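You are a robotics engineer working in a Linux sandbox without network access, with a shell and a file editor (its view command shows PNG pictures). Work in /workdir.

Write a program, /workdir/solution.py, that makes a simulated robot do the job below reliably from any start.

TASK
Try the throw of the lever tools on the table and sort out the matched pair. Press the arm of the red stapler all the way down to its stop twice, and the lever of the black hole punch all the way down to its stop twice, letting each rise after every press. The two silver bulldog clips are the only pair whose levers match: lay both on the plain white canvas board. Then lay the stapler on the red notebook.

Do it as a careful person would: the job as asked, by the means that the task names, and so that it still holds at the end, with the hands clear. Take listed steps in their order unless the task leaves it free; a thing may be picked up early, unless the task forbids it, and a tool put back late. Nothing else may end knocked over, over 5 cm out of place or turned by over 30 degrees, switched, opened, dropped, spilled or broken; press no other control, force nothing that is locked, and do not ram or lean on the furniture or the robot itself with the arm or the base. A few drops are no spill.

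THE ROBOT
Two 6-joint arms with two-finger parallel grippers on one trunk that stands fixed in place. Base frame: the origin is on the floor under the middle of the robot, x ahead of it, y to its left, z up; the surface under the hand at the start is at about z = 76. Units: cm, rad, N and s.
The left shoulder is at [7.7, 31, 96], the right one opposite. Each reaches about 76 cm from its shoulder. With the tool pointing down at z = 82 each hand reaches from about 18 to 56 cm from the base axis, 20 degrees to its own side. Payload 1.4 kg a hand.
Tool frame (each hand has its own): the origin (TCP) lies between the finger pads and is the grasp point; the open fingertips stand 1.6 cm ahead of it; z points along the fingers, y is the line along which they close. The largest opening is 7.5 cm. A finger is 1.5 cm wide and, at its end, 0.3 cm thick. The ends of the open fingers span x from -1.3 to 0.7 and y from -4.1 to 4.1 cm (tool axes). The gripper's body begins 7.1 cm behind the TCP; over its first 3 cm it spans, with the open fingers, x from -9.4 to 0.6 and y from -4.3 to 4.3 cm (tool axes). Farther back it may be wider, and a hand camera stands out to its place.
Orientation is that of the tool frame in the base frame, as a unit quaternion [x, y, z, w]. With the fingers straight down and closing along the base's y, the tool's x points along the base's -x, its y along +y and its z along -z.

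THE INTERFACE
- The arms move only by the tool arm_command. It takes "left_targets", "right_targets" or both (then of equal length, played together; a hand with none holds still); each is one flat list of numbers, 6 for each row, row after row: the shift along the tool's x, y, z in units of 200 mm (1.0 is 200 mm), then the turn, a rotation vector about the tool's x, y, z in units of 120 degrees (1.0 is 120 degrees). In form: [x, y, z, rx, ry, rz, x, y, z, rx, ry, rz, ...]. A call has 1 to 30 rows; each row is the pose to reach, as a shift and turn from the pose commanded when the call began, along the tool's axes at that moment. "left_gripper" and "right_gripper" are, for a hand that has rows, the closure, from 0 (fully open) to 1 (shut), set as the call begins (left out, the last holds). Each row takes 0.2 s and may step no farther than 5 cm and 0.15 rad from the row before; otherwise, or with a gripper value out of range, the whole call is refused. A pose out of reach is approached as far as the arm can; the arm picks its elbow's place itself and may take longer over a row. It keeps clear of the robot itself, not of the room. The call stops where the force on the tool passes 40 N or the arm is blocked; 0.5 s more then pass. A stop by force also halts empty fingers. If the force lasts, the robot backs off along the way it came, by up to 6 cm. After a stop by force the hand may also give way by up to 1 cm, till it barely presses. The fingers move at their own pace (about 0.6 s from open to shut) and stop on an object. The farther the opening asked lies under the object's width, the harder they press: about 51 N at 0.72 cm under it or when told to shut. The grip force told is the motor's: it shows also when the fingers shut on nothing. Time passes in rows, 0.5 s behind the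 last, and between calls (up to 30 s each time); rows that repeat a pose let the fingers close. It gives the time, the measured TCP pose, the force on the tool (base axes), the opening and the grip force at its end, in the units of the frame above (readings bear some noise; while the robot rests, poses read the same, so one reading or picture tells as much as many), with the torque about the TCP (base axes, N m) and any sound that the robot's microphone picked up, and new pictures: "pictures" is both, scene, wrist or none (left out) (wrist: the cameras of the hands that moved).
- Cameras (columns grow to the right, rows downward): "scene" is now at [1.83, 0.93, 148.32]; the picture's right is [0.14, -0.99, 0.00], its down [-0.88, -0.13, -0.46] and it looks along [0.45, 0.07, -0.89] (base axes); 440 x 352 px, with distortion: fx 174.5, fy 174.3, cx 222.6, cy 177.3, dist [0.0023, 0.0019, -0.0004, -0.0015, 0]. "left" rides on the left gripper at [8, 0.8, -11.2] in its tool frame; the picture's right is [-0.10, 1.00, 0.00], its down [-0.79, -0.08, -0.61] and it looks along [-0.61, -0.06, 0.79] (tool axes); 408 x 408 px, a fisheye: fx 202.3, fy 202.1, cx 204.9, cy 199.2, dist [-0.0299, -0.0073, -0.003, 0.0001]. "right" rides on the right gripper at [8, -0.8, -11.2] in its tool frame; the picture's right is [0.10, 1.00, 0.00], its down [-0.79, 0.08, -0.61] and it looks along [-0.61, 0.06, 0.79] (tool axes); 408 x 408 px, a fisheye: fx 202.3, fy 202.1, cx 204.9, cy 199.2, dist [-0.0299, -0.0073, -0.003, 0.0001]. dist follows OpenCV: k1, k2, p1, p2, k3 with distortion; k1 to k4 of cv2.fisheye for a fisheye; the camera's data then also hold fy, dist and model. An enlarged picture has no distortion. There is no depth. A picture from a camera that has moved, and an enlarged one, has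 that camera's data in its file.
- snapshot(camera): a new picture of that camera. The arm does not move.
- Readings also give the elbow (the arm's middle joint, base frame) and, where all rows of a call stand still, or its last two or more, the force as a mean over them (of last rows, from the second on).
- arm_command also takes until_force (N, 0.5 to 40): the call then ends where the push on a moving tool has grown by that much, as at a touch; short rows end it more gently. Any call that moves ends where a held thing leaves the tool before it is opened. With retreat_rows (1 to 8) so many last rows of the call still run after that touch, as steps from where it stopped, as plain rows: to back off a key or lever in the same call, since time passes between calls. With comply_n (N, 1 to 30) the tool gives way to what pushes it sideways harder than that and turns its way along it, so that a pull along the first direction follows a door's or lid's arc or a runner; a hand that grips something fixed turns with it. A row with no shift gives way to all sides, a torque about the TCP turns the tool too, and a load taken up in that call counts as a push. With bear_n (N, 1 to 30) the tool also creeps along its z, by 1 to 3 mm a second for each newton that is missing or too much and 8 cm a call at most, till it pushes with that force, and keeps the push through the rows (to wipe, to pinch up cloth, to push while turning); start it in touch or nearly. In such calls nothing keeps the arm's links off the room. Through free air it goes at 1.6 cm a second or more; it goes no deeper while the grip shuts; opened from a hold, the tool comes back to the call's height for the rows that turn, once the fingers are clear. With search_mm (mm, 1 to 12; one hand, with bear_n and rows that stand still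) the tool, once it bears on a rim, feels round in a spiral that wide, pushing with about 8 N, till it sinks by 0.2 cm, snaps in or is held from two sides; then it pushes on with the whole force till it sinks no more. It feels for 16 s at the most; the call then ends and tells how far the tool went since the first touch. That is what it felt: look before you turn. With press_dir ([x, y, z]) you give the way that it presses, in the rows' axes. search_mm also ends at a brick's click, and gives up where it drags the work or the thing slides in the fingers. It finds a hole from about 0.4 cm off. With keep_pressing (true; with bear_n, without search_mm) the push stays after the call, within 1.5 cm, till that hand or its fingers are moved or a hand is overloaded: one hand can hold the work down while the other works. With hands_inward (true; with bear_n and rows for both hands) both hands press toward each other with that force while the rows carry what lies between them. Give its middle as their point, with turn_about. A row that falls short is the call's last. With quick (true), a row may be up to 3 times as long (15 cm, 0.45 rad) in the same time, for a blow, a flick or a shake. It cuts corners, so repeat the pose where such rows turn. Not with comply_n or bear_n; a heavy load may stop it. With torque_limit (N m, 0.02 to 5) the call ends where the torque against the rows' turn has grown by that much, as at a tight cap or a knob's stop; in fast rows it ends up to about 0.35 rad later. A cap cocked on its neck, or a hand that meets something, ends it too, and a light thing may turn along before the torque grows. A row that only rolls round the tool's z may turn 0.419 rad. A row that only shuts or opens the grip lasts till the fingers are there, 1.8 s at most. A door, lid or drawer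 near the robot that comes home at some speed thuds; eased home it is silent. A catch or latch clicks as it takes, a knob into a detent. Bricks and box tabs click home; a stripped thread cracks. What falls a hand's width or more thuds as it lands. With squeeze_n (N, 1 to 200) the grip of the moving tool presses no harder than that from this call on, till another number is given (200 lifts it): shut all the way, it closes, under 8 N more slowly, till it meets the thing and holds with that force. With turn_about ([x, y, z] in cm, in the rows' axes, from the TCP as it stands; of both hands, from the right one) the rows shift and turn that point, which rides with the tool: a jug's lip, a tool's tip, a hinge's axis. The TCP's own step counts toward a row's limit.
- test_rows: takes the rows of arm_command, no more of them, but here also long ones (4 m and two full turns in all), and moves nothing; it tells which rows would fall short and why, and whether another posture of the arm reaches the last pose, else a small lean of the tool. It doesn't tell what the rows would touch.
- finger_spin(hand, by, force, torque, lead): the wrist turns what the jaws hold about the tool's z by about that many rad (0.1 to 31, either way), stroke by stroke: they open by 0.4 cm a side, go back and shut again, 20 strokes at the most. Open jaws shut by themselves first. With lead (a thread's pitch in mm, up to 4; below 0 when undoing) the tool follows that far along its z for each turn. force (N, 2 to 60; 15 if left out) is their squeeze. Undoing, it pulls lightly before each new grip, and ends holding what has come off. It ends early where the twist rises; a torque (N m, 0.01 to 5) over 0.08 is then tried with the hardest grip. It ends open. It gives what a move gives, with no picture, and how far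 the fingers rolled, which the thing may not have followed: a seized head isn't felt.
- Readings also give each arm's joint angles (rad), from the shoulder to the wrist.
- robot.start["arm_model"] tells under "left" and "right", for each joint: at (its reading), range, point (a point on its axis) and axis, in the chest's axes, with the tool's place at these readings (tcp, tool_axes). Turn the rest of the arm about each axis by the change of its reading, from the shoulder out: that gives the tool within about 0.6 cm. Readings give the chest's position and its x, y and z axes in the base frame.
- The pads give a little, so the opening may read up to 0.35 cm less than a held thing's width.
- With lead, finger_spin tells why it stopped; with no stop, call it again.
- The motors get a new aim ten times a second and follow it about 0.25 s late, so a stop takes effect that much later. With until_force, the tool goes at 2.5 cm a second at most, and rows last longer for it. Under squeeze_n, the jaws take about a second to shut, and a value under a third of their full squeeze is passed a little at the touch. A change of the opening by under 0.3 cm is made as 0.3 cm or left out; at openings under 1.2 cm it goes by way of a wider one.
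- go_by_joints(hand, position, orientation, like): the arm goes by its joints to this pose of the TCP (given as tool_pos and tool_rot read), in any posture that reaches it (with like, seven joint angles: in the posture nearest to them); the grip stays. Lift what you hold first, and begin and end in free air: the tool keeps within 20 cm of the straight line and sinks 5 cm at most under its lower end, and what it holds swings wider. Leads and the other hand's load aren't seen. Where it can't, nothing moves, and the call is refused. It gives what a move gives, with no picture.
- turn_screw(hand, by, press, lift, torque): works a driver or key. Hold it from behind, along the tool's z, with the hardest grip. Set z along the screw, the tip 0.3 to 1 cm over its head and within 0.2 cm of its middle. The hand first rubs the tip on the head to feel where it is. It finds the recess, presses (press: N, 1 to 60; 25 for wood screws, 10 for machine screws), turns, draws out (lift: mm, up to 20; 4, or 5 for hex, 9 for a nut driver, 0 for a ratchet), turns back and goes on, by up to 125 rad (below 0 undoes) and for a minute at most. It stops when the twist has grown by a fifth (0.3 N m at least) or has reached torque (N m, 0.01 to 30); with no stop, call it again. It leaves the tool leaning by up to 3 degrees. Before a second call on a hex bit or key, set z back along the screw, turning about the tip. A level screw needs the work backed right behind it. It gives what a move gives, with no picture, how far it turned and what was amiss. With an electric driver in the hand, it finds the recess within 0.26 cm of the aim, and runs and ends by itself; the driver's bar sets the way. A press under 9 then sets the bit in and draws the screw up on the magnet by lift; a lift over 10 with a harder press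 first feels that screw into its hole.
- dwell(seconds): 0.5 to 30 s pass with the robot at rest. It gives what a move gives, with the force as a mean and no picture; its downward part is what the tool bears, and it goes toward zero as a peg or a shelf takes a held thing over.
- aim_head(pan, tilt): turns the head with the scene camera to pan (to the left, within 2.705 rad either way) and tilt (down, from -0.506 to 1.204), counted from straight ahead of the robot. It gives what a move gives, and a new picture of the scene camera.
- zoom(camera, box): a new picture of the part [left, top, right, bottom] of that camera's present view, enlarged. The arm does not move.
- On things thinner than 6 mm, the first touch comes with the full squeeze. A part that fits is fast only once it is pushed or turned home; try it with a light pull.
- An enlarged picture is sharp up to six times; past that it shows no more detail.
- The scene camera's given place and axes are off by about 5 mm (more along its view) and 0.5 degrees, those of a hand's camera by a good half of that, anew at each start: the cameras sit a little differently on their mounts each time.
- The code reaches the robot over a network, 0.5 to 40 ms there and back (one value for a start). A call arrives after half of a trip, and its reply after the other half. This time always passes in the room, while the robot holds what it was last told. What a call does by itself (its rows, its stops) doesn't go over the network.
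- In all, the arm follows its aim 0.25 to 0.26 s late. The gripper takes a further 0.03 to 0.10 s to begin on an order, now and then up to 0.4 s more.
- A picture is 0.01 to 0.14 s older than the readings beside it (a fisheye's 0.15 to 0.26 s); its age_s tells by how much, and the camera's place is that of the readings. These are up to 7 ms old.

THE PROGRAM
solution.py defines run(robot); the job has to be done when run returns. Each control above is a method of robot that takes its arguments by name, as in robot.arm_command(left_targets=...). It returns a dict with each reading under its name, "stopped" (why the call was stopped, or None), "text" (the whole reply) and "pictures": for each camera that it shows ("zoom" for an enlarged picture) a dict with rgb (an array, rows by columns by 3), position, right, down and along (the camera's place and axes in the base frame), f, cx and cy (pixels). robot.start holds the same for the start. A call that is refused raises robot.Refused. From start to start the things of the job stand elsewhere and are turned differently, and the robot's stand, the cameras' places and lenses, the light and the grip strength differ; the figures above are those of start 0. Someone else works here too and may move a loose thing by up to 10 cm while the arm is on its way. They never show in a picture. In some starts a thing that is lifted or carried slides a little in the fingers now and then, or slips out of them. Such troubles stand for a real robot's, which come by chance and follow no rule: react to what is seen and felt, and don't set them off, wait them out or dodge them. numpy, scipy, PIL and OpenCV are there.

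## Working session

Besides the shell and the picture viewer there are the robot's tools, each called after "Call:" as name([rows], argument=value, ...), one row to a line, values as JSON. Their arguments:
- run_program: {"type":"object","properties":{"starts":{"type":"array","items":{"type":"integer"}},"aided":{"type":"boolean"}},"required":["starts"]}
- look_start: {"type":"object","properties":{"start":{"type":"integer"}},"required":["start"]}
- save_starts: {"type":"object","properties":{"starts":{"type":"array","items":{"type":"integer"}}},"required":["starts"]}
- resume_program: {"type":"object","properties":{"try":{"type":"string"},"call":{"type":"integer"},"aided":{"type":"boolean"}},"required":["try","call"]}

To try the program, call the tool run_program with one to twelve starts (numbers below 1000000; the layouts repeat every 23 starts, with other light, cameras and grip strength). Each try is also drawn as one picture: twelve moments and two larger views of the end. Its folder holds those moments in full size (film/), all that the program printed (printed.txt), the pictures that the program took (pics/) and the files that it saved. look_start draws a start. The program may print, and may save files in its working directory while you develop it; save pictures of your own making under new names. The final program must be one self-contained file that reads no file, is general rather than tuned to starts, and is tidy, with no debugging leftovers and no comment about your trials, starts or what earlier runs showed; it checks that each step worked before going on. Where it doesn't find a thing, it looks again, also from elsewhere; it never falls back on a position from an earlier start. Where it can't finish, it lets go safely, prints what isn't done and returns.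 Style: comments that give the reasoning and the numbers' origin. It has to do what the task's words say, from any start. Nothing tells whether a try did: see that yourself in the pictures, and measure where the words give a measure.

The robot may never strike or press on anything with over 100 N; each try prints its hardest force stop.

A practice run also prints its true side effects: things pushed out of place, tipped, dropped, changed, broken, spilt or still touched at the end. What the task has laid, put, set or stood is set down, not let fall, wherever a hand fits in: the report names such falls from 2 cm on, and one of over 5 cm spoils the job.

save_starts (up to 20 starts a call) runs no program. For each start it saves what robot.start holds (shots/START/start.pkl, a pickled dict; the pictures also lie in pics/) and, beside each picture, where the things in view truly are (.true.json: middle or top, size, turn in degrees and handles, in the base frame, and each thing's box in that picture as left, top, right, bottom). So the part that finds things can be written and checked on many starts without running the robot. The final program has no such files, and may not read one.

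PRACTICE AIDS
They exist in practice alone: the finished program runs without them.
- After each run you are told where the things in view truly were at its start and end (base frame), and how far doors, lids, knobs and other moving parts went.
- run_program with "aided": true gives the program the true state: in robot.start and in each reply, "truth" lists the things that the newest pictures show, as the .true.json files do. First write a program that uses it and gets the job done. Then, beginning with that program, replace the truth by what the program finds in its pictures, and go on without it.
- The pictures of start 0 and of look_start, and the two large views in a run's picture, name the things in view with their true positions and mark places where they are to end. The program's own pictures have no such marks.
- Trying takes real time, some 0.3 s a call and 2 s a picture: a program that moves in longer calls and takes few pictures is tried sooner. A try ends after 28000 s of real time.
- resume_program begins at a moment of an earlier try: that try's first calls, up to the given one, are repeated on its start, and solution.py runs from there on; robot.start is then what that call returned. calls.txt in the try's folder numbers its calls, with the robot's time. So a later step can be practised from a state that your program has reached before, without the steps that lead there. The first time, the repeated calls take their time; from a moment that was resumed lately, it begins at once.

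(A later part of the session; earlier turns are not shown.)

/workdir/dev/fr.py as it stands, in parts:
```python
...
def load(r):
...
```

```bash
cd /workdir; python dev/s.py '033_*' | cut -c1-500; grep -v "^[0-9]* fit" runs/033_start327/log.txt | awk '$1>=38 && $1<=90' | grep -v "register\|things\|test_rows" | cut -c1-150 | head -48
```

```text
033_start327 st0.86 st0.88 P15N/1.6t st0.85 st0.88 P15N/1.6t ho0.79 ho0.75 <53:stopped in row 3 (right hand): the force on the tool passed its limit at 40 N (the readings are from after the> [54: the right arm stopped: stopped in row 3 (right hand): the force on the tool passed its limit at 40 N (the readings are from after the stop); the commanded pose is now the measured one] ho0.7 ho0.7 [73: the fingers missed the hole punch's lever] ho0.68 ho0.69 [95: the fingers missed the hole punch's leve
   210:cl c1.5r t0.3 cl0.7 cl0.71 w4.97 bo0.91 
   238:cl c1.6r t0.15 cl0.66 cl0.64 w5.0 bo0.88 
   270:st c4.9l t0 st0.84 st0.85 w3.46 
   303:st c5.0r t0.87 st0.68(0.7) st0.62 w3.46 no0.77(0.4)
38 move right 83.8 [ 23.79 -43.12  96.94  -0.42   0.15] err [ 0.12 -0.05  0.06] F [0.3, 0.2, -0.5] w 0.0 None  []
39 press plan right 4.974188368183839 0.52
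40 move right 87.9 [ 59.22 -18.59  89.84  -0.56   0.52] err [-0.03  0.59  0.83] F [-6.3, -2.7, -0.8] w 0.0 None  []
41 move right 89.1 [ 59.32 -18.65  89.34  -0.56   0.52] err [-0.14  0.54  0.27] F [1.5, 0.8, 1.3] w 0.0 None  []
41 confirm hole punch 0.79 [ 0.2  -0.22  0.02]
42 move right 92.0 [ 60.43 -19.47  86.04  -0.54   0.52] err [0.15 0.01 0.46] F [6.1, 2.6, 2.1] w 0.0 None  []
42 confirm hole punch 0.75 [0. 0. 0.]
43 move right 94.2 [ 60.43 -19.47  86.04  -0.54   0.52] err [-0.02  0.02  0.05] F [0.9, 0.7, 1.4] w 0.0 None  []
44 move right 95.9 [ 60.43 -19.47  83.84  -0.54   0.52] err [0.25 0.   0.7 ] F [1.7, 1.5, 3.2] w 0.0 None  []
45 move right 97.2 [ 60.43 -19.47  82.84  -0.54   0.52] err [ 0.38 -0.03  1.26] F [2.3, 1.9, 5.5] w 0.0 None  []
46 move right 98.6 [ 60.43 -19.47  81.84  -0.54   0.52] err [ 0.45 -0.06  1.92] F [2.1, 1.3, 7.7] w 0.0 None  []
47 move right 99.9 [ 60.43 -19.47  80.84  -0.54   0.52] err [ 0.41 -0.17  2.56] F [1.4, 2.4, 9.4] w 0.0 None  []
48 move right 101.2 [ 60.43 -19.47  79.84  -0.54   0.52] err [ 0.36 -0.22  3.21] F [-1.2, 1.2, 10.3] w 0.0 None  []
49 move right 102.6 [ 60.43 -19.47  78.84  -0.54   0.52] err [ 0.36 -0.23  3.85] F [-1.1, 1.5, 14.1] w 0.0 None  []
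50 move right 103.9 [ 60.43 -19.47  77.84  -0.54   0.52] err [ 0.34 -0.27  4.64] F [0.4, 2.3, 14.9] w 0.0 None thud []
51 move right 105.2 [ 60.43 -19.47  76.84  -0.54   0.52] err [ 0.35 -0.24  5.58] F [-2.8, 2.0, 18.2] w 0.0 None  []
52 move right 106.6 [ 60.43 -19.47  75.84  -0.54   0.52] err [ 0.84 -0.21  6.51] F [-5.7, 0.3, 19.4] w 0.0 None  []
53 move right 107.7 [ 60.43 -19.47  74.84  -0.54   0.52] err [1.7  0.18 9.42] F [-1.5, 0.9, 4.0] w 0.0 stopped in row 3 (right hand): the force on the
54 move right 109.2 [ 60.43 -19.47  86.84  -0.54   0.52] err [-0.43 -0.63 -1.9 ] F [-5.4, -1.2, -0.4] w 0.0 None  []
54 SETBACK the right arm stopped: stopped in row 3 (right hand): the force on the tool passed its limit at 40 N (the readings are from after the stop)
55 move right 110.0 [ 60.1  -19.27  88.5   -0.54   0.52] err [-0.47 -0.65 -2.24] F [-9.0, -3.5, -2.8] w 0.0 None  []
56 move right 114.4 [ 24.   -43.    97.    -0.4    0.15] err [-0.42 -0.28 -0.79] F [2.0, -0.9, -1.4] w 7.49 None  []
62 move right 119.1 [ 23.58 -43.28  96.21  -0.41   0.11] err [ 0.02 -0.01  0.09] F [-1.2, 1.6, -1.5] w 0.0 None  []
63 press plan right 5.497787143782138 0.52
64 move right 123.2 [ 59.16 -19.78  89.84   0.02   0.52] err [-0.1   0.59  0.73] F [-0.5, -0.4, 0.7] w 0.0 None  []
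65 move right 124.4 [ 59.27 -19.78  89.34   0.02   0.52] err [0.11 0.65 0.8 ] F [0.6, 0.5, 2.8] w 0.0 None  []
65 confirm hole punch 0.7 [ 0.29 -0.14 -0.03]
66 move right 127.2 [ 60.5  -19.78  86.04  -0.02   0.52] err [ 0.05 -0.07  0.09] F [-6.7, -1.4, -0.8] w 0.0 None  []
66 confirm hole punch 0.7 [0. 0. 0.]
67 move right 130.2 [ 60.5  -19.78  83.84  -0.02   0.52] err [ 0.11 -0.03  0.56] F [-2.8, 0.1, 2.7] w 0.0 None  []
68 move right 131.5 [ 60.5  -19.78  82.84  -0.02   0.52] err [0.63 0.09 1.46] F [2.1, 0.4, 5.4] w 0.0 None  []
69 move right 132.8 [ 60.5  -19.78  81.84  -0.02   0.52] err [0.9  0.09 2.1 ] F [-1.1, 0.4, 6.9] w 0.0 None  []
70 move right 134.2 [ 60.5  -19.78  80.84  -0.02   0.52] err [1.34 0.2  2.95] F [-0.8, 0.6, 8.6] w 0.0 None  []
71 move right 135.5 [ 60.5  -19.78  79.84  -0.02   0.52] err [1.75 0.31 3.71] F [-0.3, 0.5, 9.9] w 0.0 None  []
72 move right 136.9 [ 60.5  -19.78  78.84  -0.02   0.52] err [2.08 0.33 4.49] F [-2.6, 0.3, 12.1] w 0.0 None  []
73 move right 139.2 [ 60.5  -19.78  86.84  -0.02   0.52] err [-0.26 -0.06 -0.85] F [0.3, 0.9, -1.6] w 0.0 None  []
73 SETBACK the fingers missed the hole punch's lever
74 move right 139.9 [ 60.12 -19.77  88.5   -0.02   0.52] err [-0.14 -0.04 -0.68] F [1.6, 0.6, -1.9] w 0.0 None  []
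75 move right 144.3 [ 24.   -43.    97.    -0.4    0.15] err [-0.53  0.2   0.12] F [1.8, -0.1, -0.3] w 7.49 None  []
81 move right 148.8 [ 23.47 -42.8   97.12  -0.42   0.14] err [0.03 0.1  0.02] F [-1.2, 2.1, -1.1] w 0.0 None  []
82 press plan right 6.021385919380436 0.52
83 move right 153.0 [ 59.9  -20.58  89.84   0.52   0.52] err [0.08 0.24 0.65] F [-12.5, -1.7, -2.4] w 0.0 None  []
84 move right 154.1 [ 60.   -20.52  89.34   0.52   0.52] err [0.18 0.21 0.72] F [0.5, -1.2, 1.7] w 0.0 None  []
84 confirm hole punch 0.68 [ 0.07 -0.07  0.  ]
85 move right 156.9 [ 60.96 -20.08  86.04   0.52   0.52] err [-0.24  0.02 -0.3 ] F [-4.5, -0.4, 0.0] w 0.0 None  []
85 confirm hole punch 0.69 [0. 0. 0.]
86 move right 159.1 [ 60.96 -20.08  86.04   0.52   0.52] err [ 0.    0.15 -0.31] F [-2.7, -0.6, -1.1] w 0.0 None  []
87 move right 160.0 [ 60.96 -20.08  86.04   0.52   0.52] err [-0.13  0.21 -0.22] F [0.7, -0.1, -1.8] w 0.0 None  []
```

```bash
cd /workdir; python - <<'E'
import pickle,numpy as np
from scipy.spatial.transform import Rotation as R
np.set_printoptions(suppress=True,linewidth=200,precision=2)
st,lg=pickle.load(open('runs/033_start327/log.pkl','rb'))
for i in list(range(42,54))+list(range(65,72)):
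    n,k,o=lg[i]
    if n!='arm_command': continue
    ax=R.from_quat(o['right_tool_rot']).as_matrix()
    tr=[(t['centre']) for t in o.get('truth',[]) if t['name'] in('hole punch','hole punch lever')]
    print(i+1,np.array(o['right_tool_pos']),'tilt %.2f'%np.arccos(-ax[2,2]),np.delete(o['right_joint angles'],2),o.get('right_mean force'),o['right_ft_torque'],tr)
print([l for l in lg[52][2]['text'].split('\n') if 'stop' in l or 'back' in l])
E
grep "press plan\|stroke\|SETBACK" runs/033_start327/log.txt | cut -c1-260; grep -h "press plan" runs/0[1-3]*/log.txt | awk '{print $4,$6}' | sort | uniq -c
```

```text
43 [ 61.   -19.5   86.54] tilt 0.56 [0.26 1.01 0.8  0.92 1.98 0.72] None [0.08, 0.02, -0.02] [[63.6, -18.4, 81.8], [64.3, -17.7, 78.0]]
44 [ 61.27 -19.53  84.99] tilt 0.57 [0.26 1.02 0.85 0.85 1.98 0.71] [1.37, 1.13, 3.53] [0.06, 0.08, -0.04] [[63.6, -18.4, 81.8], [64.4, -17.7, 78.0]]
45 [ 61.4  -19.56  84.55] tilt 0.58 [0.26 1.02 0.87 0.83 1.98 0.71] [1.51, 1.15, 5.54] [0.06, 0.13, 0.0] [[63.5, -18.5, 81.6], [64.4, -17.6, 78.0]]
46 [ 61.47 -19.6   84.22] tilt 0.58 [0.26 1.02 0.89 0.81 1.98 0.7 ] [0.06, 1.1, 7.57] [0.06, 0.14, -0.01] [[63.5, -18.6, 81.4], [64.4, -17.6, 78.0]]
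47 [ 61.43 -19.71  83.86] tilt 0.59 [0.26 1.02 0.92 0.79 1.99 0.7 ] [2.35, 1.71, 9.66] [0.09, 0.15, 0.0] [[63.4, -18.6, 81.2], [64.4, -17.6, 78.0]]
48 [ 61.38 -19.76  83.51] tilt 0.59 [0.26 1.02 0.93 0.77 1.99 0.7 ] [-1.28, 1.27, 11.09] [0.09, 0.16, 0.0] [[63.4, -18.7, 81.0], [64.4, -17.6, 78.0]]
49 [ 61.38 -19.78  83.16] tilt 0.59 [0.26 1.02 0.94 0.75 2.   0.7 ] [-1.83, 1.34, 12.88] [0.09, 0.16, 0.0] [[63.3, -18.7, 80.8], [64.4, -17.6, 78.0]]
50 [ 61.36 -19.82  82.95] tilt 0.59 [0.26 1.02 0.95 0.74 2.   0.69] [0.0, 1.96, 16.56] [0.13, 0.24, 0.01] [[63.3, -18.7, 80.7], [64.4, -17.6, 78.0]]
51 [ 61.36 -19.79  82.89] tilt 0.60 [0.26 1.02 0.96 0.74 2.   0.69] [-2.63, 2.32, 18.65] [0.11, 0.2, -0.05] [[63.3, -18.7, 80.7], [64.4, -17.6, 78.0]]
52 [ 61.85 -19.75  82.83] tilt 0.62 [0.26 1.02 0.96 0.71 2.01 0.68] [-6.44, 0.99, 19.23] [0.13, 0.23, 0.04] [[63.4, -18.7, 80.7], [64.5, -17.6, 78.0]]
53 [ 62.69 -19.32  84.76] tilt 0.66 [0.27 1.   0.94 0.7  2.03 0.68] None [-0.06, 0.03, 0.01] [[63.8, -18.3, 81.8], [64.6, -17.5, 78.0]]
54 [ 60.6  -20.17  85.38] tilt 0.53 [0.25 1.04 0.79 0.94 1.97 0.7 ] [-6.31, -1.39, -0.52] [-0.05, -0.03, 0.0] [[63.9, -18.3, 81.8], [64.6, -17.5, 78.0]]
66 [ 61.16 -19.76  86.5 ] tilt 0.53 [0.21 0.92 1.   0.71 1.71 0.16] [-7.1, -1.04, 0.61] [0.02, -0.02, 0.01] [[63.9, -18.3, 81.8], [64.6, -17.5, 78.0]]
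67 [ 61.32 -19.93  84.78] tilt 0.54 [0.21 0.93 1.05 0.64 1.72 0.18] [-3.5, -0.4, 4.04] [0.0, 0.04, 0.02] [[63.8, -18.4, 81.7], [64.7, -17.5, 78.0]]
68 [ 61.85 -19.8   84.68] tilt 0.57 [0.21 0.93 1.06 0.6  1.72 0.18] [2.09, 0.95, 5.47] [0.02, 0.13, 0.07] [[63.9, -18.3, 81.7], [64.7, -17.5, 78.0]]
69 [ 62.12 -19.8   84.32] tilt 0.58 [0.21 0.93 1.08 0.56 1.72 0.18] [-1.76, 0.38, 6.86] [0.03, 0.11, 0.0] [[63.9, -18.3, 81.5], [64.8, -17.4, 78.0]]
70 [ 62.56 -19.68  84.17] tilt 0.60 [0.21 0.93 1.09 0.53 1.72 0.18] [-0.41, 0.18, 8.36] [-0.01, 0.08, 0.02] [[64.0, -18.3, 81.5], [64.9, -17.4, 78.0]]
71 [ 62.98 -19.56  83.93] tilt 0.62 [0.21 0.93 1.1  0.5  1.72 0.18] [-0.75, 0.34, 9.4] [0.04, 0.09, 0.02] [[64.0, -18.3, 81.4], [64.9, -17.3, 78.0]]
72 [ 63.31 -19.54  83.71] tilt 0.64 [0.21 0.94 1.11 0.47 1.72 0.18] [-2.14, -0.06, 11.16] [0.05, 0.09, 0.02] [[64.0, -18.3, 81.3], [65.0, -17.3, 78.0]]
['stops so far: 1, the hardest at 40 N', 'stopped in row 3 (right hand): the force on the tool passed its limit at 40 N (the readings are from after the stop); the commanded pose is now the measured one']
13 press plan left 1.5707963267948966 0.0
20 stroke [[4.64, 0.57], [5.41, 1.3], [10.03, 1.48], [14.53, 1.58]]
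29 stroke [[4.67, 0.57], [5.64, 1.31], [10.4, 1.51], [14.89, 1.63]]
39 press plan right 4.974188368183839 0.52
54 SETBACK the right arm stopped: stopped in row 3 (right hand): the force on the tool passed its limit at 40 N (the readings are from after the stop); the commanded pose is now the measured one
63 press plan right 5.497787143782138 0.52
73 SETBACK the fingers missed the hole punch's lever
82 press plan right 6.021385919380436 0.52
95 SETBACK the fingers missed the hole punch's lever
104 press plan right 4.71238898038469 0.65
118 SETBACK the fingers missed the hole punch's lever
127 press plan right 5.497787143782138 0.65
136 SETBACK the fingers missed the hole punch's lever
145 press plan right 6.021385919380436 0.65
156 SETBACK the fingers missed the hole punch's lever
165 press plan right 5.497787143782138 0.52
178 SETBACK the fingers missed the hole punch's lever
187 press plan right 6.021385919380436 0.52
201 stroke [[5.18, 0.4], [6.97, 1.0], [8.48, 1.48], [10.3, 1.95], [11.82, 2.47], [14.74, 2.6], [18.01, 2.68], [20.52, 2.72], [22.81, 2.77], [24.89, 2.84]]
     60 left 0.0
      4 left 0.13
     49 right 0.0
      8 right 0.52
      3 right 0.65
```

```bash
cd /workdir && wc -l src/*.py && cat src/6_job.py
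```

```text
  143 src/1_head.py
  256 src/2_cam.py
  179 src/3_find.py
  313 src/4_arm.py
  315 src/5_plan.py
  292 src/6_job.py
 1498 total
# ---------------------------------------------------------------- the job

# The upward force at which a thing counts as set down. Going down, friction alone reads up
# to 3.5 N; the stapler's weight takes 2.5 N off that. It takes 15 N to work it by this grip.
TOUCH = {"clip": 4.5, "stapler": 2.5}


class Job:
    def __init__(self, robot):
        self.robot = robot
        self.hands = [Hand(name, robot) for name in ("left", "right")]
        self.table, self.things = None, {}
        self.presses = {"stapler": 0, "hole punch": 0}
        self.laid = {"clip": 0, "stapler": 0}
        # The ways in which each kind of thing has been taken on without success.
        self.failures = {kind: [] for kind in SHAPES}
        # The places at which a close look has not borne out the map.
        self.doubted = []

    # -- looking

    def withdraw(self, hand):
        """Up from the things, then aside, out of the head camera's way."""
        aside = np.array([24, 43 * hand.side, TABLE + 21, 0.4 * hand.side, 0.15])
        if np.abs(hand.aim - aside).max() < 2.5:
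            return
        if hand.aim[2] < TRAVEL - 0.5:
            self.try_moves(hand, raised(hand.aim, TRAVEL - hand.aim[2], 0.4), pace=2)
        self.try_moves(hand, aside, rest=1, opening=7.5)
        hand.resync()

    @staticmethod
    def try_moves(hand, pose, **options):
        """A move that may fall short at a joint's end; it is then taken up from there."""
        for _ in range(3):
            with suppress(Setback):
                return hand.move(pose, **options)

    def survey(self, pan=0.0, tilt=1.0):
        """Maps the table with the head camera and finds the things on it."""
        for hand in self.hands:
            self.withdraw(hand)
        whole = self.robot.aim_head(pan=pan, tilt=tilt)["pictures"]["scene"]
        tiles, size = [], whole["rgb"].shape[1::-1]
        for xs in ((MAP_X[0] + 2, 52), (47, MAP_X[1])):
            for ys in ((MAP_Y[0] + 2, 3), (-3, MAP_Y[1] - 2)):
                corners = np.clip(project(whole, [(x, y, TABLE) for x in xs for y in ys]), 0, size)
                box = np.r_[np.floor(corners.min(0)), np.ceil(corners.max(0))].astype(int)
                tiles.append(self.robot.zoom(camera="scene", box=box.tolist())["pictures"]["zoom"])
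        self.table = make_map(whole, tiles)
        self.things = find_things(self.table, self.things)
        DEBUG("things", {k: np.round(v, 2).tolist() for k, v in self.things.items()})
        DEBUG_VIEW(self.table, [(k, p, 0 if k in TARGETS else support(self.things, p)) for k, v in self.things.items() for p in v])

    def look_from_above(self, hand, y=12.0, yaw=0.0):
        hand.move(np.array([36, y * hand.side, TABLE + 16, yaw * hand.side, 0.1]), rest=2, opening=7.5, picture=True)
        return hand.look(self.table)

    def find(self, *kinds):
        """Surveys the table; what is missing is sought again with the hands' cameras."""
        def missing():
            return [kind for kind in kinds if len(self.things[kind]) < (2 if kind == "clip" else 1)]

        self.survey()
        for hand in self.hands:
            if not hand.sightings:
                self.look_from_above(hand)
                self.withdraw(hand)
        if missing():
            self.survey(pan=0.25, tilt=0.9)
        for hand, y, yaw in [(hand, *place) for place in ((22, 0.0), (8, -0.9)) for hand in self.hands]:
            if not missing():
                return
            found = find_things(self.look_from_above(hand, y, yaw).top_down(), {})
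            self.withdraw(hand)
            for kind in missing():
                new = [pose for pose in found[kind]
                       if all(np.hypot(*(pose - old)[:2]) > 3 for old in self.things[kind])]
                self.things[kind] = (self.things[kind] + new)[:2 if kind == "clip" else 1]
        if missing():
            raise Setback("can't find the " + " or the ".join(missing()))

    def confirm(self, view, kind, pose, base):
        """The thing's pose from close by. Raises if it is no longer where it was seen."""
        likeness, seen = refine(view, kind, pose, base)
        DEBUG("confirm", kind, round(likeness, 2), (seen - pose).round(2))
        DEBUG_VIEW(view, [(kind, pose, base), (kind, seen, base)])
        # The fingers and what they hold hide much of the board or notebook, and a tilted hand
        # sees things at a flat angle; both make the fit less sure.
        least = FOUND / 2 if kind in TARGETS else FOUND - 0.13
        leeway = {"notebook": 2.8, "stapler": 1.6}.get(kind, 1.2)
        if likeness > least and np.hypot(*(seen - pose)[:2]) < leeway and abs(seen[2] - pose[2]) < 0.2:
            return seen
        # If two new maps have shown the thing in the same place, it is the close view that misleads.
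        if sum(np.hypot(*(pose - old)[:2]) < 0.6 for old in self.doubted) >= 2:
            return pose
        self.doubted.append(pose)
        raise Setback(f"the {kind} is not where it was")

    def look_from(self, hand, pose, kind, thing):
        """Brings the hand to pose, and returns the thing's pose as seen from there."""
        hand.move(pose, pace=1.2, rest=2, picture=True)
        return self.confirm(hand.look(self.table), kind, thing, support(self.things, thing))

    def come_over(self, hand, pose, opening, kind, thing):
        high, hover = approach(pose)
        hand.move(high, opening=opening)
        return self.look_from(hand, hover, kind, thing)

    # -- pressing

    def press_twice(self, kind):
        thing = self.things[kind][0]
        obstacles = Obstacles(self.table, self.things, without=thing)
        hand, turned, tilt = plan_press(self.hands, kind, thing, obstacles, self.failures[kind])
        DEBUG("press plan", hand.name, turned, tilt)
        self.failures[kind].append((hand, turned, tilt))
        base = support(self.things, thing)
        while self.presses[kind] < 2:
            pose = raised(press_pose(hand, kind, thing, turned, tilt), base)
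            thing = self.come_over(hand, pose, 0, kind, thing)
            self.press(hand, kind, thing, raised(press_pose(hand, kind, thing, turned, tilt), base))
        self.failures[kind].clear()

    def press(self, hand, kind, thing, touch):
        """One stroke down to the stop and up again. The arm is a spring of about 4 N/cm, so
        the command goes on, a cm at a time, until more force brings no more travel."""
        _, top, bottom, firm = LEVERS[kind]
        # Someone may move the thing at any time, so there is one more look just before the touch.
        ready = raised(touch, 1.2)
        self.look_from(hand, ready, kind, thing)
        hand.settle(ready)
        stroke, home = [], False
        try:
            for depth in np.arange(1.0, 15.0):
                hand.move(raised(touch, -depth), pace=0.6, rest=2)
                offset, force = hand.position() - touch[:3], hand.push()
                stroke.append((force, -offset[2]))
                if -offset[2] > top - bottom + 1.2 or np.hypot(*offset[:2]) > 2.0:
                    raise Setback(f"the fingers missed the {kind}'s lever")
                # A thud under the fingers is the lever on its stop, whatever comes after.
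                home |= force > 5 and "thud" in str(hand.reply.get("heard"))
                # At the stop, 4 N more move the hand by under 0.25 cm; on the spring alone
                # they move it by 0.7 cm or more.
                lighter = [travel for push, travel in stroke if push < force - 4]
                if force > firm and lighter and stroke[-1][1] - lighter[-1] < 0.35:
                    DEBUG("stroke", np.round(stroke, 2).tolist())
                    home |= stroke[-1][1] > top - bottom - 1.0
                    break
                if force > 33:
                    break
            if not home:
                raise Setback(f"the {kind}'s lever didn't reach its stop")
        finally:
            self.presses[kind] += int(home)
            # Slowly up and off the lever, which rises under the fingers.
            hand.move(raised(touch, 2.0), pace=1.2, rest=2)

    # -- carrying

    def transfer(self, kind, thing, target, other=None):
        """Brings a thing to its target, or to a place from which it can be brought there."""
        obstacles = Obstacles(self.table, self.things, without=thing)
        grasp, opening, spot, route = plan_laying(self.hands, kind, thing, target, other, obstacles,
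                                                  self.things, self.failures[kind])
        hand, floor, base = grasp.arm, support(self.things, thing), support(self.things, spot)
        self.failures[kind].append((hand, grasp.flip, grasp.tilt))
        seen = self.come_over(hand, grasp.pose(thing, floor), opening, kind, thing)
        start = grasp.pose(seen, floor)
        self.pick(grasp, seen, start, opening)
        if grasp.slides:
            try:
                hand.move(*route[1:], pace=1.0, rest=1)
            finally:
                self.let_go(grasp)
        else:
            self.carry(grasp, start, route, target if base else None)
            self.set_down(grasp, grasp.pose(spot, base))
        self.failures[kind].clear()
        self.things[kind] = [spot if pose is thing else pose for pose in self.things[kind]]

    def carry(self, grasp, start, route, target):
        """Lifts the thing and takes it along the route; checks that it is still held, and
        that the target is still beneath it."""
        hand = grasp.arm
        lifted, middle, over = raised(start, route[0][2] - start[2]), *route[1:]
        try:
            hand.move(lifted, pace=1.0, rest=1)
            hand.settle(lifted, 0.4)
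            hand.move(middle, over, pace=1.5, rest=2, picture=True)
            if hand.opening() < EMPTY:
                raise Setback(f"the {grasp.kind} has slipped out")
            view = hand.look(self.table, grasp.parts)
            if target:
                self.confirm(view, target, self.things[target][0], 0.0)
            hand.move(over, rest=1)
            hand.settle(over, 0.3)
        except Exception:
            self.put_back(grasp, start, lifted, middle, over)
            raise

    def pick(self, grasp, thing, pose, opening):
        hand = grasp.arm
        # The last look and the last correction sideways come before the fingers are beside the thing.
        near = raised(pose, 2.2, 0.4)
        self.look_from(hand, near, grasp.kind, thing)
        hand.settle(near, 0.25)
        hand.move(pose, pace=0.7, rest=1)
        hand.settle(pose, 0.3)
        hand.grip(0, GENTLE_SQUEEZE if grasp.slides else FULL_SQUEEZE)
        DEBUG("gripped", hand.opening())
        # A clip that is taken by its barrel alone is 0.7 cm narrower, and holds as well.
        if not -0.9 < hand.opening() - grasp.width < (1.0 if grasp.slides else 0.5):
            hand.grip(opening)
            raise Setback(f"the fingers didn't get the {grasp.kind} squarely")

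    def put_back(self, grasp, start, lifted, middle, over):
        """The way just come is known to be free; the thing goes back until all is seen anew."""
        hand = grasp.arm
        if hand.opening() > EMPTY and np.hypot(*(hand.aim - over)[:2]) < np.hypot(*(middle - over)[:2]):
            self.try_moves(hand, middle, pace=1.8)
        if hand.opening() > EMPTY:
            self.try_moves(hand, lifted, pace=1.8, rest=1)
        if hand.opening() > EMPTY:
            self.set_down(grasp, start)
        else:
            # A thin wire might still be between the fingers; it mustn't be taken up high.
            hand.grip(RELEASE)

    def set_down(self, grasp, pose):
        """The thing may have slid down in the fingers, so the hand goes down by feel. Should
        the arm stop on the way, that is a touch too."""
        hand = grasp.arm
        with suppress(Setback):
            for height in np.arange(hand.aim[2] - pose[2] - 0.5, -3.0, -0.5):
                hand.move(raised(pose, height), pace=0.6, rest=2)
                if hand.push() > TOUCH[grasp.kind] or hand.position()[2] < pose[2] - 0.3:
                    break
        self.let_go(grasp)

    @staticmethod
    def let_go(grasp):
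        hand = grasp.arm
        hand.grip(grasp.width + RELEASE)
        hand.resync()
        hand.move(raised(hand.aim, HOVER, 0.4), pace=1.0)

    # -- the order of the steps

    def next_step(self):
        """Looks, and does the first step that is still open. Returns False if there is none."""
        for kind, count in self.presses.items():
            if count < 2:
                self.find(*self.presses)
                self.press_twice(kind)
                return True
        self.find(*SHAPES)
        board, notebook, stapler = (self.things[kind][0] for kind in ("board", "notebook", "stapler"))
        loose = [clip for clip in self.things["clip"] if not lies_on("clip", clip, "board", board)]
        self.laid = {"clip": 2 - len(loose), "stapler": int(lies_on("stapler", stapler, "notebook", notebook))}
        if loose:
            # The nearer clip first, which frees the way for the other; after two failures, the other.
            loose.sort(key=lambda clip: np.hypot(*(clip - board)[:2]), reverse=len(self.failures["clip"]) % 4 > 1)
            self.transfer("clip", loose[0], "board", *loose[1:])
        elif not self.laid["stapler"]:
            self.transfer("stapler", stapler, "notebook")
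        else:
            return False
        return True

    def undone(self):
        return ([f"the {kind} was pressed {count} of 2 times" for kind, count in self.presses.items() if count < 2]
                + [f"{self.laid['clip']} of 2 clips seen on the board"] * (self.laid["clip"] < 2)
                + ["the stapler was not seen on the notebook"] * (not self.laid["stapler"]))


def run(robot):
    job = Job(robot)
    # The job takes five steps and a last look, or a few more where a thing is taken anew.
    # The rest is for steps that have to be repeated.
    for _ in range(18):
        try:
            if not job.next_step():
                print("Done: both levers pressed twice, both clips on the board, the stapler on the notebook.")
                return
        # ValueError and cv2.error come from a picture that can't be made sense of.
        except (Setback, robot.Refused, ValueError, cv2.error) as trouble:
            print("Setback:", trouble)
            DEBUG("SETBACK", trouble)
    for hand in job.hands:
        job.withdraw(hand)
    print("Not done:", "; ".join(job.undone()))
```

```bash
cd /workdir && cat src/4_arm.py
```

```text
# ---------------------------------------------------------------- the arms

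# Lengths and joint ranges from robot.start["arm_model"]. The joints are counted as: swing,
# upper arm from the vertical, elbow from straight, wrist pitch, wrist yaw, roll.
UPPER_ARM, FOREARM, WRIST_LINK = 26.4, 25.22, 7.38
TCP_FROM_WRIST = np.array([4.43, 0, 16.64])
JOINT_LOW = np.array([-2.0, -1.53, 0.15, -1.53, -1.53, -2.05])
JOINT_HIGH = np.array([2.0, 2.05, 2.81, 1.53, 1.53, 2.05])

# The robot keeps the hand off the plate that its arms stand on, and off their feet.
# Sizes as test_rows tells them, with 0.4 cm added for the corrections made on the way.
PLATE_FRONT, PLATE_TOP, FOOT_RADIUS = 16.4, 85.9, 6.4

# Friction leaves a joint this far behind its command: half the gap between the readings
# after a move one way and after one the other way.
JOINT_LAG = np.array([0.003, 0.010, 0.006, 0.004, 0.005, 0.004])

# As squeeze_n, this lifts the limit on the grip.
FULL_SQUEEZE = 200

# Expected sizes of what puts the readings off: the six joints' zeros, then a shift and a
# turn at the tool, then the same at the table (from the head camera's mount).
ERROR_SIZES = np.repeat([0.02, 0.04, 0.3, 0.02, 0.8, 0.01], 3)
# Scatter of one measured hand pose: shift, turn.
SIGHTING_NOISE = np.repeat([0.15, 0.005], 3)


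def tool_axes(pose):
    """Columns x, y, z of the tool. At yaw 0 the hand camera is on the robot's side;
    tilt swings the fingers forward, away from the camera."""
    yaw, tilt = pose[..., 3], pose[..., 4]
    c, s, zero = np.cos(tilt), np.sin(tilt), np.zeros_like(tilt)
    columns = ([-c, zero, -s], [zero, zero + 1, zero], [s, zero, -c])
    return np.stack([spin(np.stack(column, -1), yaw) for column in columns], -1)


def carried(points, pose):
    """Points given in the tool's axes, in the base frame: (..., points, 3)."""
    return points @ np.swapaxes(tool_axes(pose), -1, -2) + pose[..., None, :3]


def raised(pose, height, back=0.0):
    """The hand's pose higher up, drawn back along the fingers by the share back."""
    pose = np.array(pose, float)
    behind = -back * height * np.tan(pose[..., 4])
    pose[..., :3] += np.stack([behind * np.cos(pose[..., 3]), behind * np.sin(pose[..., 3]),
                               height + 0 * behind], -1)
    return pose


class Arm:
    """An arm's geometry, and what has been learned about the error of its readings."""

    def __init__(self, name, start):
        self.name = name
        self.side = 1 if name == "left" else -1
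        model, chest = start["arm_model"][name], np.array(start["chest position"])
        self.root = chest + (*model["point"][0][:2], model["point"][1][2])
        self.sightings = []
        self.errors = np.zeros(len(ERROR_SIZES))

    def solve(self, position, axes):
        """Joint angles for a tool pose, with a point on each joint's axis and that axis.
        Out of reach, the elbow's angle is negative by 0.1 for each cm that is missing."""
        wrist = position - axes @ TCP_FROM_WRIST
        swing = np.arctan2(wrist[..., 1] - self.root[1], wrist[..., 0] - self.root[0])
        out, across = spin(np.array([1.0, 0, 0]), swing), spin(np.array([0, 1.0, 0]), swing)

        def lean(angle):
            return np.sin(angle)[..., None] * out + np.cos(angle)[..., None] * UP

        along = axes[..., 2]
        pitch = np.arctan2(dot(along, out), along[..., 2]) % (2 * np.pi)
        shoulder, knuckle = self.root + 2 * out, wrist - WRIST_LINK * lean(pitch)
        span = np.linalg.norm(knuckle - shoulder, axis=-1)
        bend = np.arccos(np.clip((span ** 2 - UPPER_ARM ** 2 - FOREARM ** 2) / (2 * UPPER_ARM * FOREARM), -1, 1))
        upper = np.arctan2(dot(knuckle - shoulder, out), (knuckle - shoulder)[..., 2]) - np.arctan2(
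            FOREARM * np.sin(bend), UPPER_ARM + FOREARM * np.cos(bend))
        pivot = lean(pitch + np.pi / 2)
        angles = np.stack([swing, upper, bend - 0.1 * np.maximum(span - UPPER_ARM - FOREARM, 0),
                           pitch - upper - bend - 0.24, np.arcsin(np.clip(dot(along, across), -1, 1)),
                           np.arctan2(dot(axes[..., 1], pivot), dot(axes[..., 0], pivot))], -1)
        points = [self.root, shoulder, shoulder + UPPER_ARM * lean(upper), knuckle, wrist, wrist]
        return angles, points, [UP, across, across, across, pivot, along]

    def error_effects(self, position, axes):
        """The tool's shift and turn for one unit of each error: (..., 6, errors)."""
        _, points, directions = self.solve(position, axes)
        own, fixed = list(np.moveaxis(axes, -1, 0)), list(np.eye(3))
        effects = [(np.cross(d, position - p), d) for p, d in zip(points, directions)]
        effects += [(d, 0 * d) for d in own] + [(0 * d, d) for d in own]
        effects += [(d, 0 * d) for d in fixed] + [(np.cross(d, position - (45, 0, TABLE)), d) for d in fixed]
        return np.stack([np.concatenate([part + 0 * position for part in pair], -1) for pair in effects], -1)

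    def error_at(self, position, axes):
        return self.error_effects(position, axes) @ self.errors

    def learn(self, position, axes, error):
        """Takes in one measured error at a true pose. The newest one counts most, since the
        hand is about to work right there."""
        self.sightings.append((self.error_effects(position, axes), error))
        weights = [1 / SIGHTING_NOISE] * (len(self.sightings) - 1) + [4 / SIGHTING_NOISE]
        a = np.concatenate([w[:, None] * e * ERROR_SIZES for w, (e, _) in zip(weights, self.sightings)])
        b = np.concatenate([w * e for w, (_, e) in zip(weights, self.sightings)])
        self.errors = ERROR_SIZES * np.linalg.solve(a.T @ a + np.eye(len(ERROR_SIZES)), a.T @ b)

    def as_read(self, pose):
        """The readings at which the hand truly has this pose."""
        position, axes = pose[..., :3], tool_axes(pose)
        error = self.error_at(position, axes)
        return position - error[..., :3], turn(-error[..., 3:].reshape(-1, 3)).reshape(axes.shape) @ axes

    def as_true(self, position, axes):
        true = position, axes
        for _ in range(3):
            error = self.error_at(*true)
            true = position + error[:3], turn(error[3:]) @ axes
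        return true

    def margin(self, pose, hand):
        """How far the nearest joint is from its end at these poses; negative if out of reach.
        A cm between the points of the hand and the robot's body counts as 0.2 rad."""
        position, axes = self.as_read(pose)
        angles = self.solve(position, axes)[0]
        x, y, z = np.moveaxis(hand @ np.swapaxes(axes, -1, -2) + position[..., None, :], -1, 0)
        gap = np.minimum(np.hypot(np.maximum(x - PLATE_FRONT, 0), np.maximum(z - PLATE_TOP, 0)),
                         np.hypot(x - self.root[0], np.abs(y) - abs(self.root[1])) - FOOT_RADIUS)
        return np.minimum(np.minimum(angles - JOINT_LOW, JOINT_HIGH - angles).min(-1), 0.2 * gap.min(-1))

    def unwound(self, pose):
        """The same poses, their yaw within half a turn of the way the arm points. Between two
        such poses the wrist rolls the way that stays within its range."""
        pose = np.array(pose, float)
        swing = np.arctan2(pose[..., 1] - self.root[1], pose[..., 0] - self.root[0])
        pose[..., 3] = swing + wrap(pose[..., 3] - swing)
        return pose


class Hand(Arm):
    """An arm that moves. Rows count from the commanded pose, so that is kept track of."""

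    def __init__(self, name, robot):
        super().__init__(name, robot.start)
        self.robot, self.reply = robot, robot.start
        # The way each joint last moved, from -1 to 1.
        self.heading = np.zeros(6)
        self.resync()
        # Pictures of the open fingers, and the error of the camera's place that they show.
        self.shots = [(robot.start["pictures"][name], *self.reading())] * int(self.opening() > 7.4)
        self.mount = np.zeros(3)

    def reading(self):
        return (np.array(self.reply[self.name + "_tool_pos"]),
                Rotation.from_quat(self.reply[self.name + "_tool_rot"]).as_matrix())

    def position(self):
        return self.as_true(*self.reading())[0]

    def opening(self):
        return self.reply[self.name + "_grip_width"]

    def push(self):
        """The upward force on the tool."""
        return self.reply.get(self.name + "_mean force", self.reply[self.name + "_ft_force"])[2]

    def led(self, position, axes, heading):
        """The command that brings the hand to rest at a pose in spite of friction."""
        lead = dot(self.error_effects(position, axes)[..., :6], (JOINT_LAG * heading)[..., None, :])
        return position + lead[..., :3], turn(lead[..., 3:]) @ axes

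    def resync(self):
        """Reckons the commanded pose anew from where the free hand rests. The next moves
        then make up for whatever else holds the hand off its command, such as a load."""
        self.angles = self.solve(*self.reading())[0]
        self.command = self.led(*self.reading(), self.heading)
        position, axes = self.as_true(*self.reading())
        self.aim = self.unwound(np.r_[position, np.arctan2(-axes[0, 1], axes[1, 1]),
                                      np.arctan2(-axes[2, 0], -axes[2, 2])])

    def rows(self, positions, axes):
        origin, frame = self.command
        rows = np.c_[(positions - origin) @ frame / 20,
                     Rotation.from_matrix(frame.T @ axes).as_rotvec() / np.radians(120)]
        return {self.name + "_targets": rows.ravel().tolist()}

    def reaches(self, opening, *poses):
        """Asks the robot whether the hand can go through up to ten poses. Its answer holds
        for the fingers as they are, so they are set first."""
        if abs(self.opening() - opening) > 0.3:
            self.grip(opening)
        path = np.concatenate([np.linspace(a, b, 4)[1:] for a, b in zip((self.aim, *poses), poses)])
        text = self.robot.test_rows(**self.rows(*self.as_read(path)))["text"]
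        DEBUG("test_rows", text[:200])
        return "fall short" not in text

    def move(self, *poses, pace=2.5, rest=0, opening=None, picture=False, **options):
        """Goes through poses in straight lines at pace cm a row, then rests for rest rows.
        At the most, a row and the lead stay within the 5 cm and 0.15 rad that are allowed."""
        path = [self.aim]
        for pose in poses:
            change = pose - path[-1]
            rows = max(np.linalg.norm(change[:3]) / pace, np.hypot(*change[3:]) / min(0.09, 0.05 * pace))
            path += list(np.linspace(path[-1], pose, int(rows) + 2)[1:])
        path = np.array(path[1:] + path[-1:] * rest)
        for first in range(0, len(path), 30):
            part = path[first:first + 30]
            wanted, headings = self.as_read(part), []
            for angles in self.solve(*wanted)[0]:
                self.heading = np.clip(self.heading + (angles - self.angles) / 0.003, -1, 1)
                self.angles = angles
                headings.append(self.heading)
            positions, axes = self.led(*wanted, np.array(headings))
            order = {**self.rows(positions, axes), **options}
            if opening is not None:
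                order[self.name + "_gripper"] = float(np.clip(1 - opening / 7.5, 0, 1))
            if picture:
                order["pictures"] = "wrist"
            try:
                self.reply = self.robot.arm_command(**order)
            except self.robot.Refused as reason:
                self.resync()
                raise Setback(f"the {self.name} arm refused a move: {reason}") from None
            DEBUG("move", self.name, self.reply["clock"], part[-1].round(2), "err", (self.position() - part[-1, :3]).round(2), "F", self.reply[self.name + "_ft_force"], "w", self.opening(), self.reply["stopped"], self.reply.get("heard", ""), [l for l in self.reply["text"].split("\n") if "reach" in l or "short" in l])
            if self.reply["stopped"] or (poses and "short by" in self.reply["text"]):
                self.heading = np.zeros(6)
                self.resync()
                # To end a few mm short at the limit of reach does no harm.
                if not self.reply["stopped"] and np.linalg.norm((self.aim - path[-1]) * (1, 1, 1, 10, 10)) < 0.8:
                    return
                raise Setback(f"the {self.name} arm stopped: {self.reply['stopped'] or 'out of reach'}")
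            self.aim, self.command = part[-1], (positions[-1], axes[-1])

    def settle(self, pose, tolerance=0.2):
        """Takes out what is left between the hand and the pose. Friction and load account for
        3 cm and 6 N upward at the most; beyond that the hand is caught on something."""
        for _ in range(3):
            miss = np.linalg.norm(self.position() - pose[:3])
            if miss < tolerance:
                return
            if miss > 4 or self.push() > 8:
                raise Setback(f"the {self.name} hand is held up by something")
            self.resync()
            self.move(pose, rest=1)

    def grip(self, opening, squeeze=FULL_SQUEEZE):
        # The fingers take up to 0.4 s to begin and 0.6 s to travel.
        self.move(rest=4, opening=opening, squeeze_n=squeeze)

    def hides(self, cam, shape):
        """The pixels of the hand camera's picture that show the hand itself."""
        position, axes = self.reading()
        mask = np.zeros(shape, np.uint8)
        for side in (-1, 1):
            for depths in (FINGER[:2, 0], FINGER[1:, 0]):
                paint(mask, project(cam, finger_points(self.opening(), side, depths) @ axes.T + position), 1)
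        # Below the fingers' roots the picture shows little but the gripper and the room.
        mask[int(project(cam, position + axes @ (0.8, 0, -6.0))[1]):] = 1
        return grow(mask, 8)

    def look(self, table, held=None):
        """Learns the hand's true pose from the picture of the last move, and returns that
        picture as a View. held: the parts of a thing in the fingers, in the tool's axes."""
        cam, (position, axes) = self.reply["pictures"][self.name], self.reading()
        if not self.sightings and self.opening() > 7.4:
            self.shots.append((cam, position, axes))
            self.mount = mount_error(self.shots)
            DEBUG("mount", self.mount.round(2))
        cam = {**cam, "position": cam["position"] + axes @ self.mount}
        rgb = cam["rgb"].astype(np.float32)
        hidden = self.hides(cam, rgb.shape[:2]).astype(np.uint8)
        for corners in held or ():
            thing = np.zeros_like(hidden)
            paint(thing, project(cam, corners @ axes.T + position), 1)
            hidden |= grow(thing, 12)
        pixels = pixel_grid(hidden.shape)
        # The fisheye's circle is dark beyond 1.05 focal lengths from its middle.
        seen = (hidden == 0) & (np.linalg.norm(pixels - (cam["cx"], cam["cy"]), axis=2) < 1.02 * cam["f"])

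        def corrected():
            true_position, true_axes = self.as_true(position, axes)
            twist = true_axes @ axes.T
            shift = true_position + twist @ (cam["position"] - position) - cam["position"]
            return shifted(cam, np.r_[shift, Rotation.from_matrix(twist).as_rotvec()])

        guess, (true_position, true_axes) = corrected(), self.as_true(position, axes)
        change = register(guess, seen, table)
        DEBUG("register", self.name, None if change is None else np.r_[change[:3], np.degrees(change[3:])].round(2))
        # Once the errors are roughly known, a large change can only be a false match.
        if change is not None and (len(self.sightings) < 2 or (
                np.linalg.norm(change[:3]) < 1.5 and np.linalg.norm(change[3:]) < 0.06)):
            twist = turn(change[3:])
            true_position = guess["position"] + change[:3] + twist @ (true_position - guess["position"])
            true_axes = twist @ true_axes
            self.learn(true_position, true_axes, np.r_[
                true_position - position, Rotation.from_matrix(true_axes @ axes.T).as_rotvec()])
        self.resync()
        cam = corrected()
        # The colours are matched to the map's on the table close to the hand.
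        points = on_table(cam, pixels)
        mapped = sample(table.cam, table.colours, points)
        on_top = sample(table.cam, table.seen, points) > 0.99
        usable = seen & on_top & (mapped.min(2) > 0.6) & (np.linalg.norm(points - position, axis=2) < 30)
        if usable.sum() < 500:
            raise Setback(f"the {self.name} hand's camera doesn't see the table")
        colours = rgb * np.median(mapped[usable] / (rgb[usable] + 1), 0)
        # Off the table, what is dark may be the floor as well as a thing.
        seen &= on_top | (colours[..., 0] > 0.75)
        # Outlines are drawn with straight edges, so the fisheye's bending is taken out.
        straight = {**cam, "model": None, "f": 170, "fy": 170, "cx": 280, "cy": 280}
        points = cam["position"] + rays(straight, pixel_grid((561, 561)))
        return View(straight, sample(cam, colours, points), sample(cam, seen, points) > 0.99)
```

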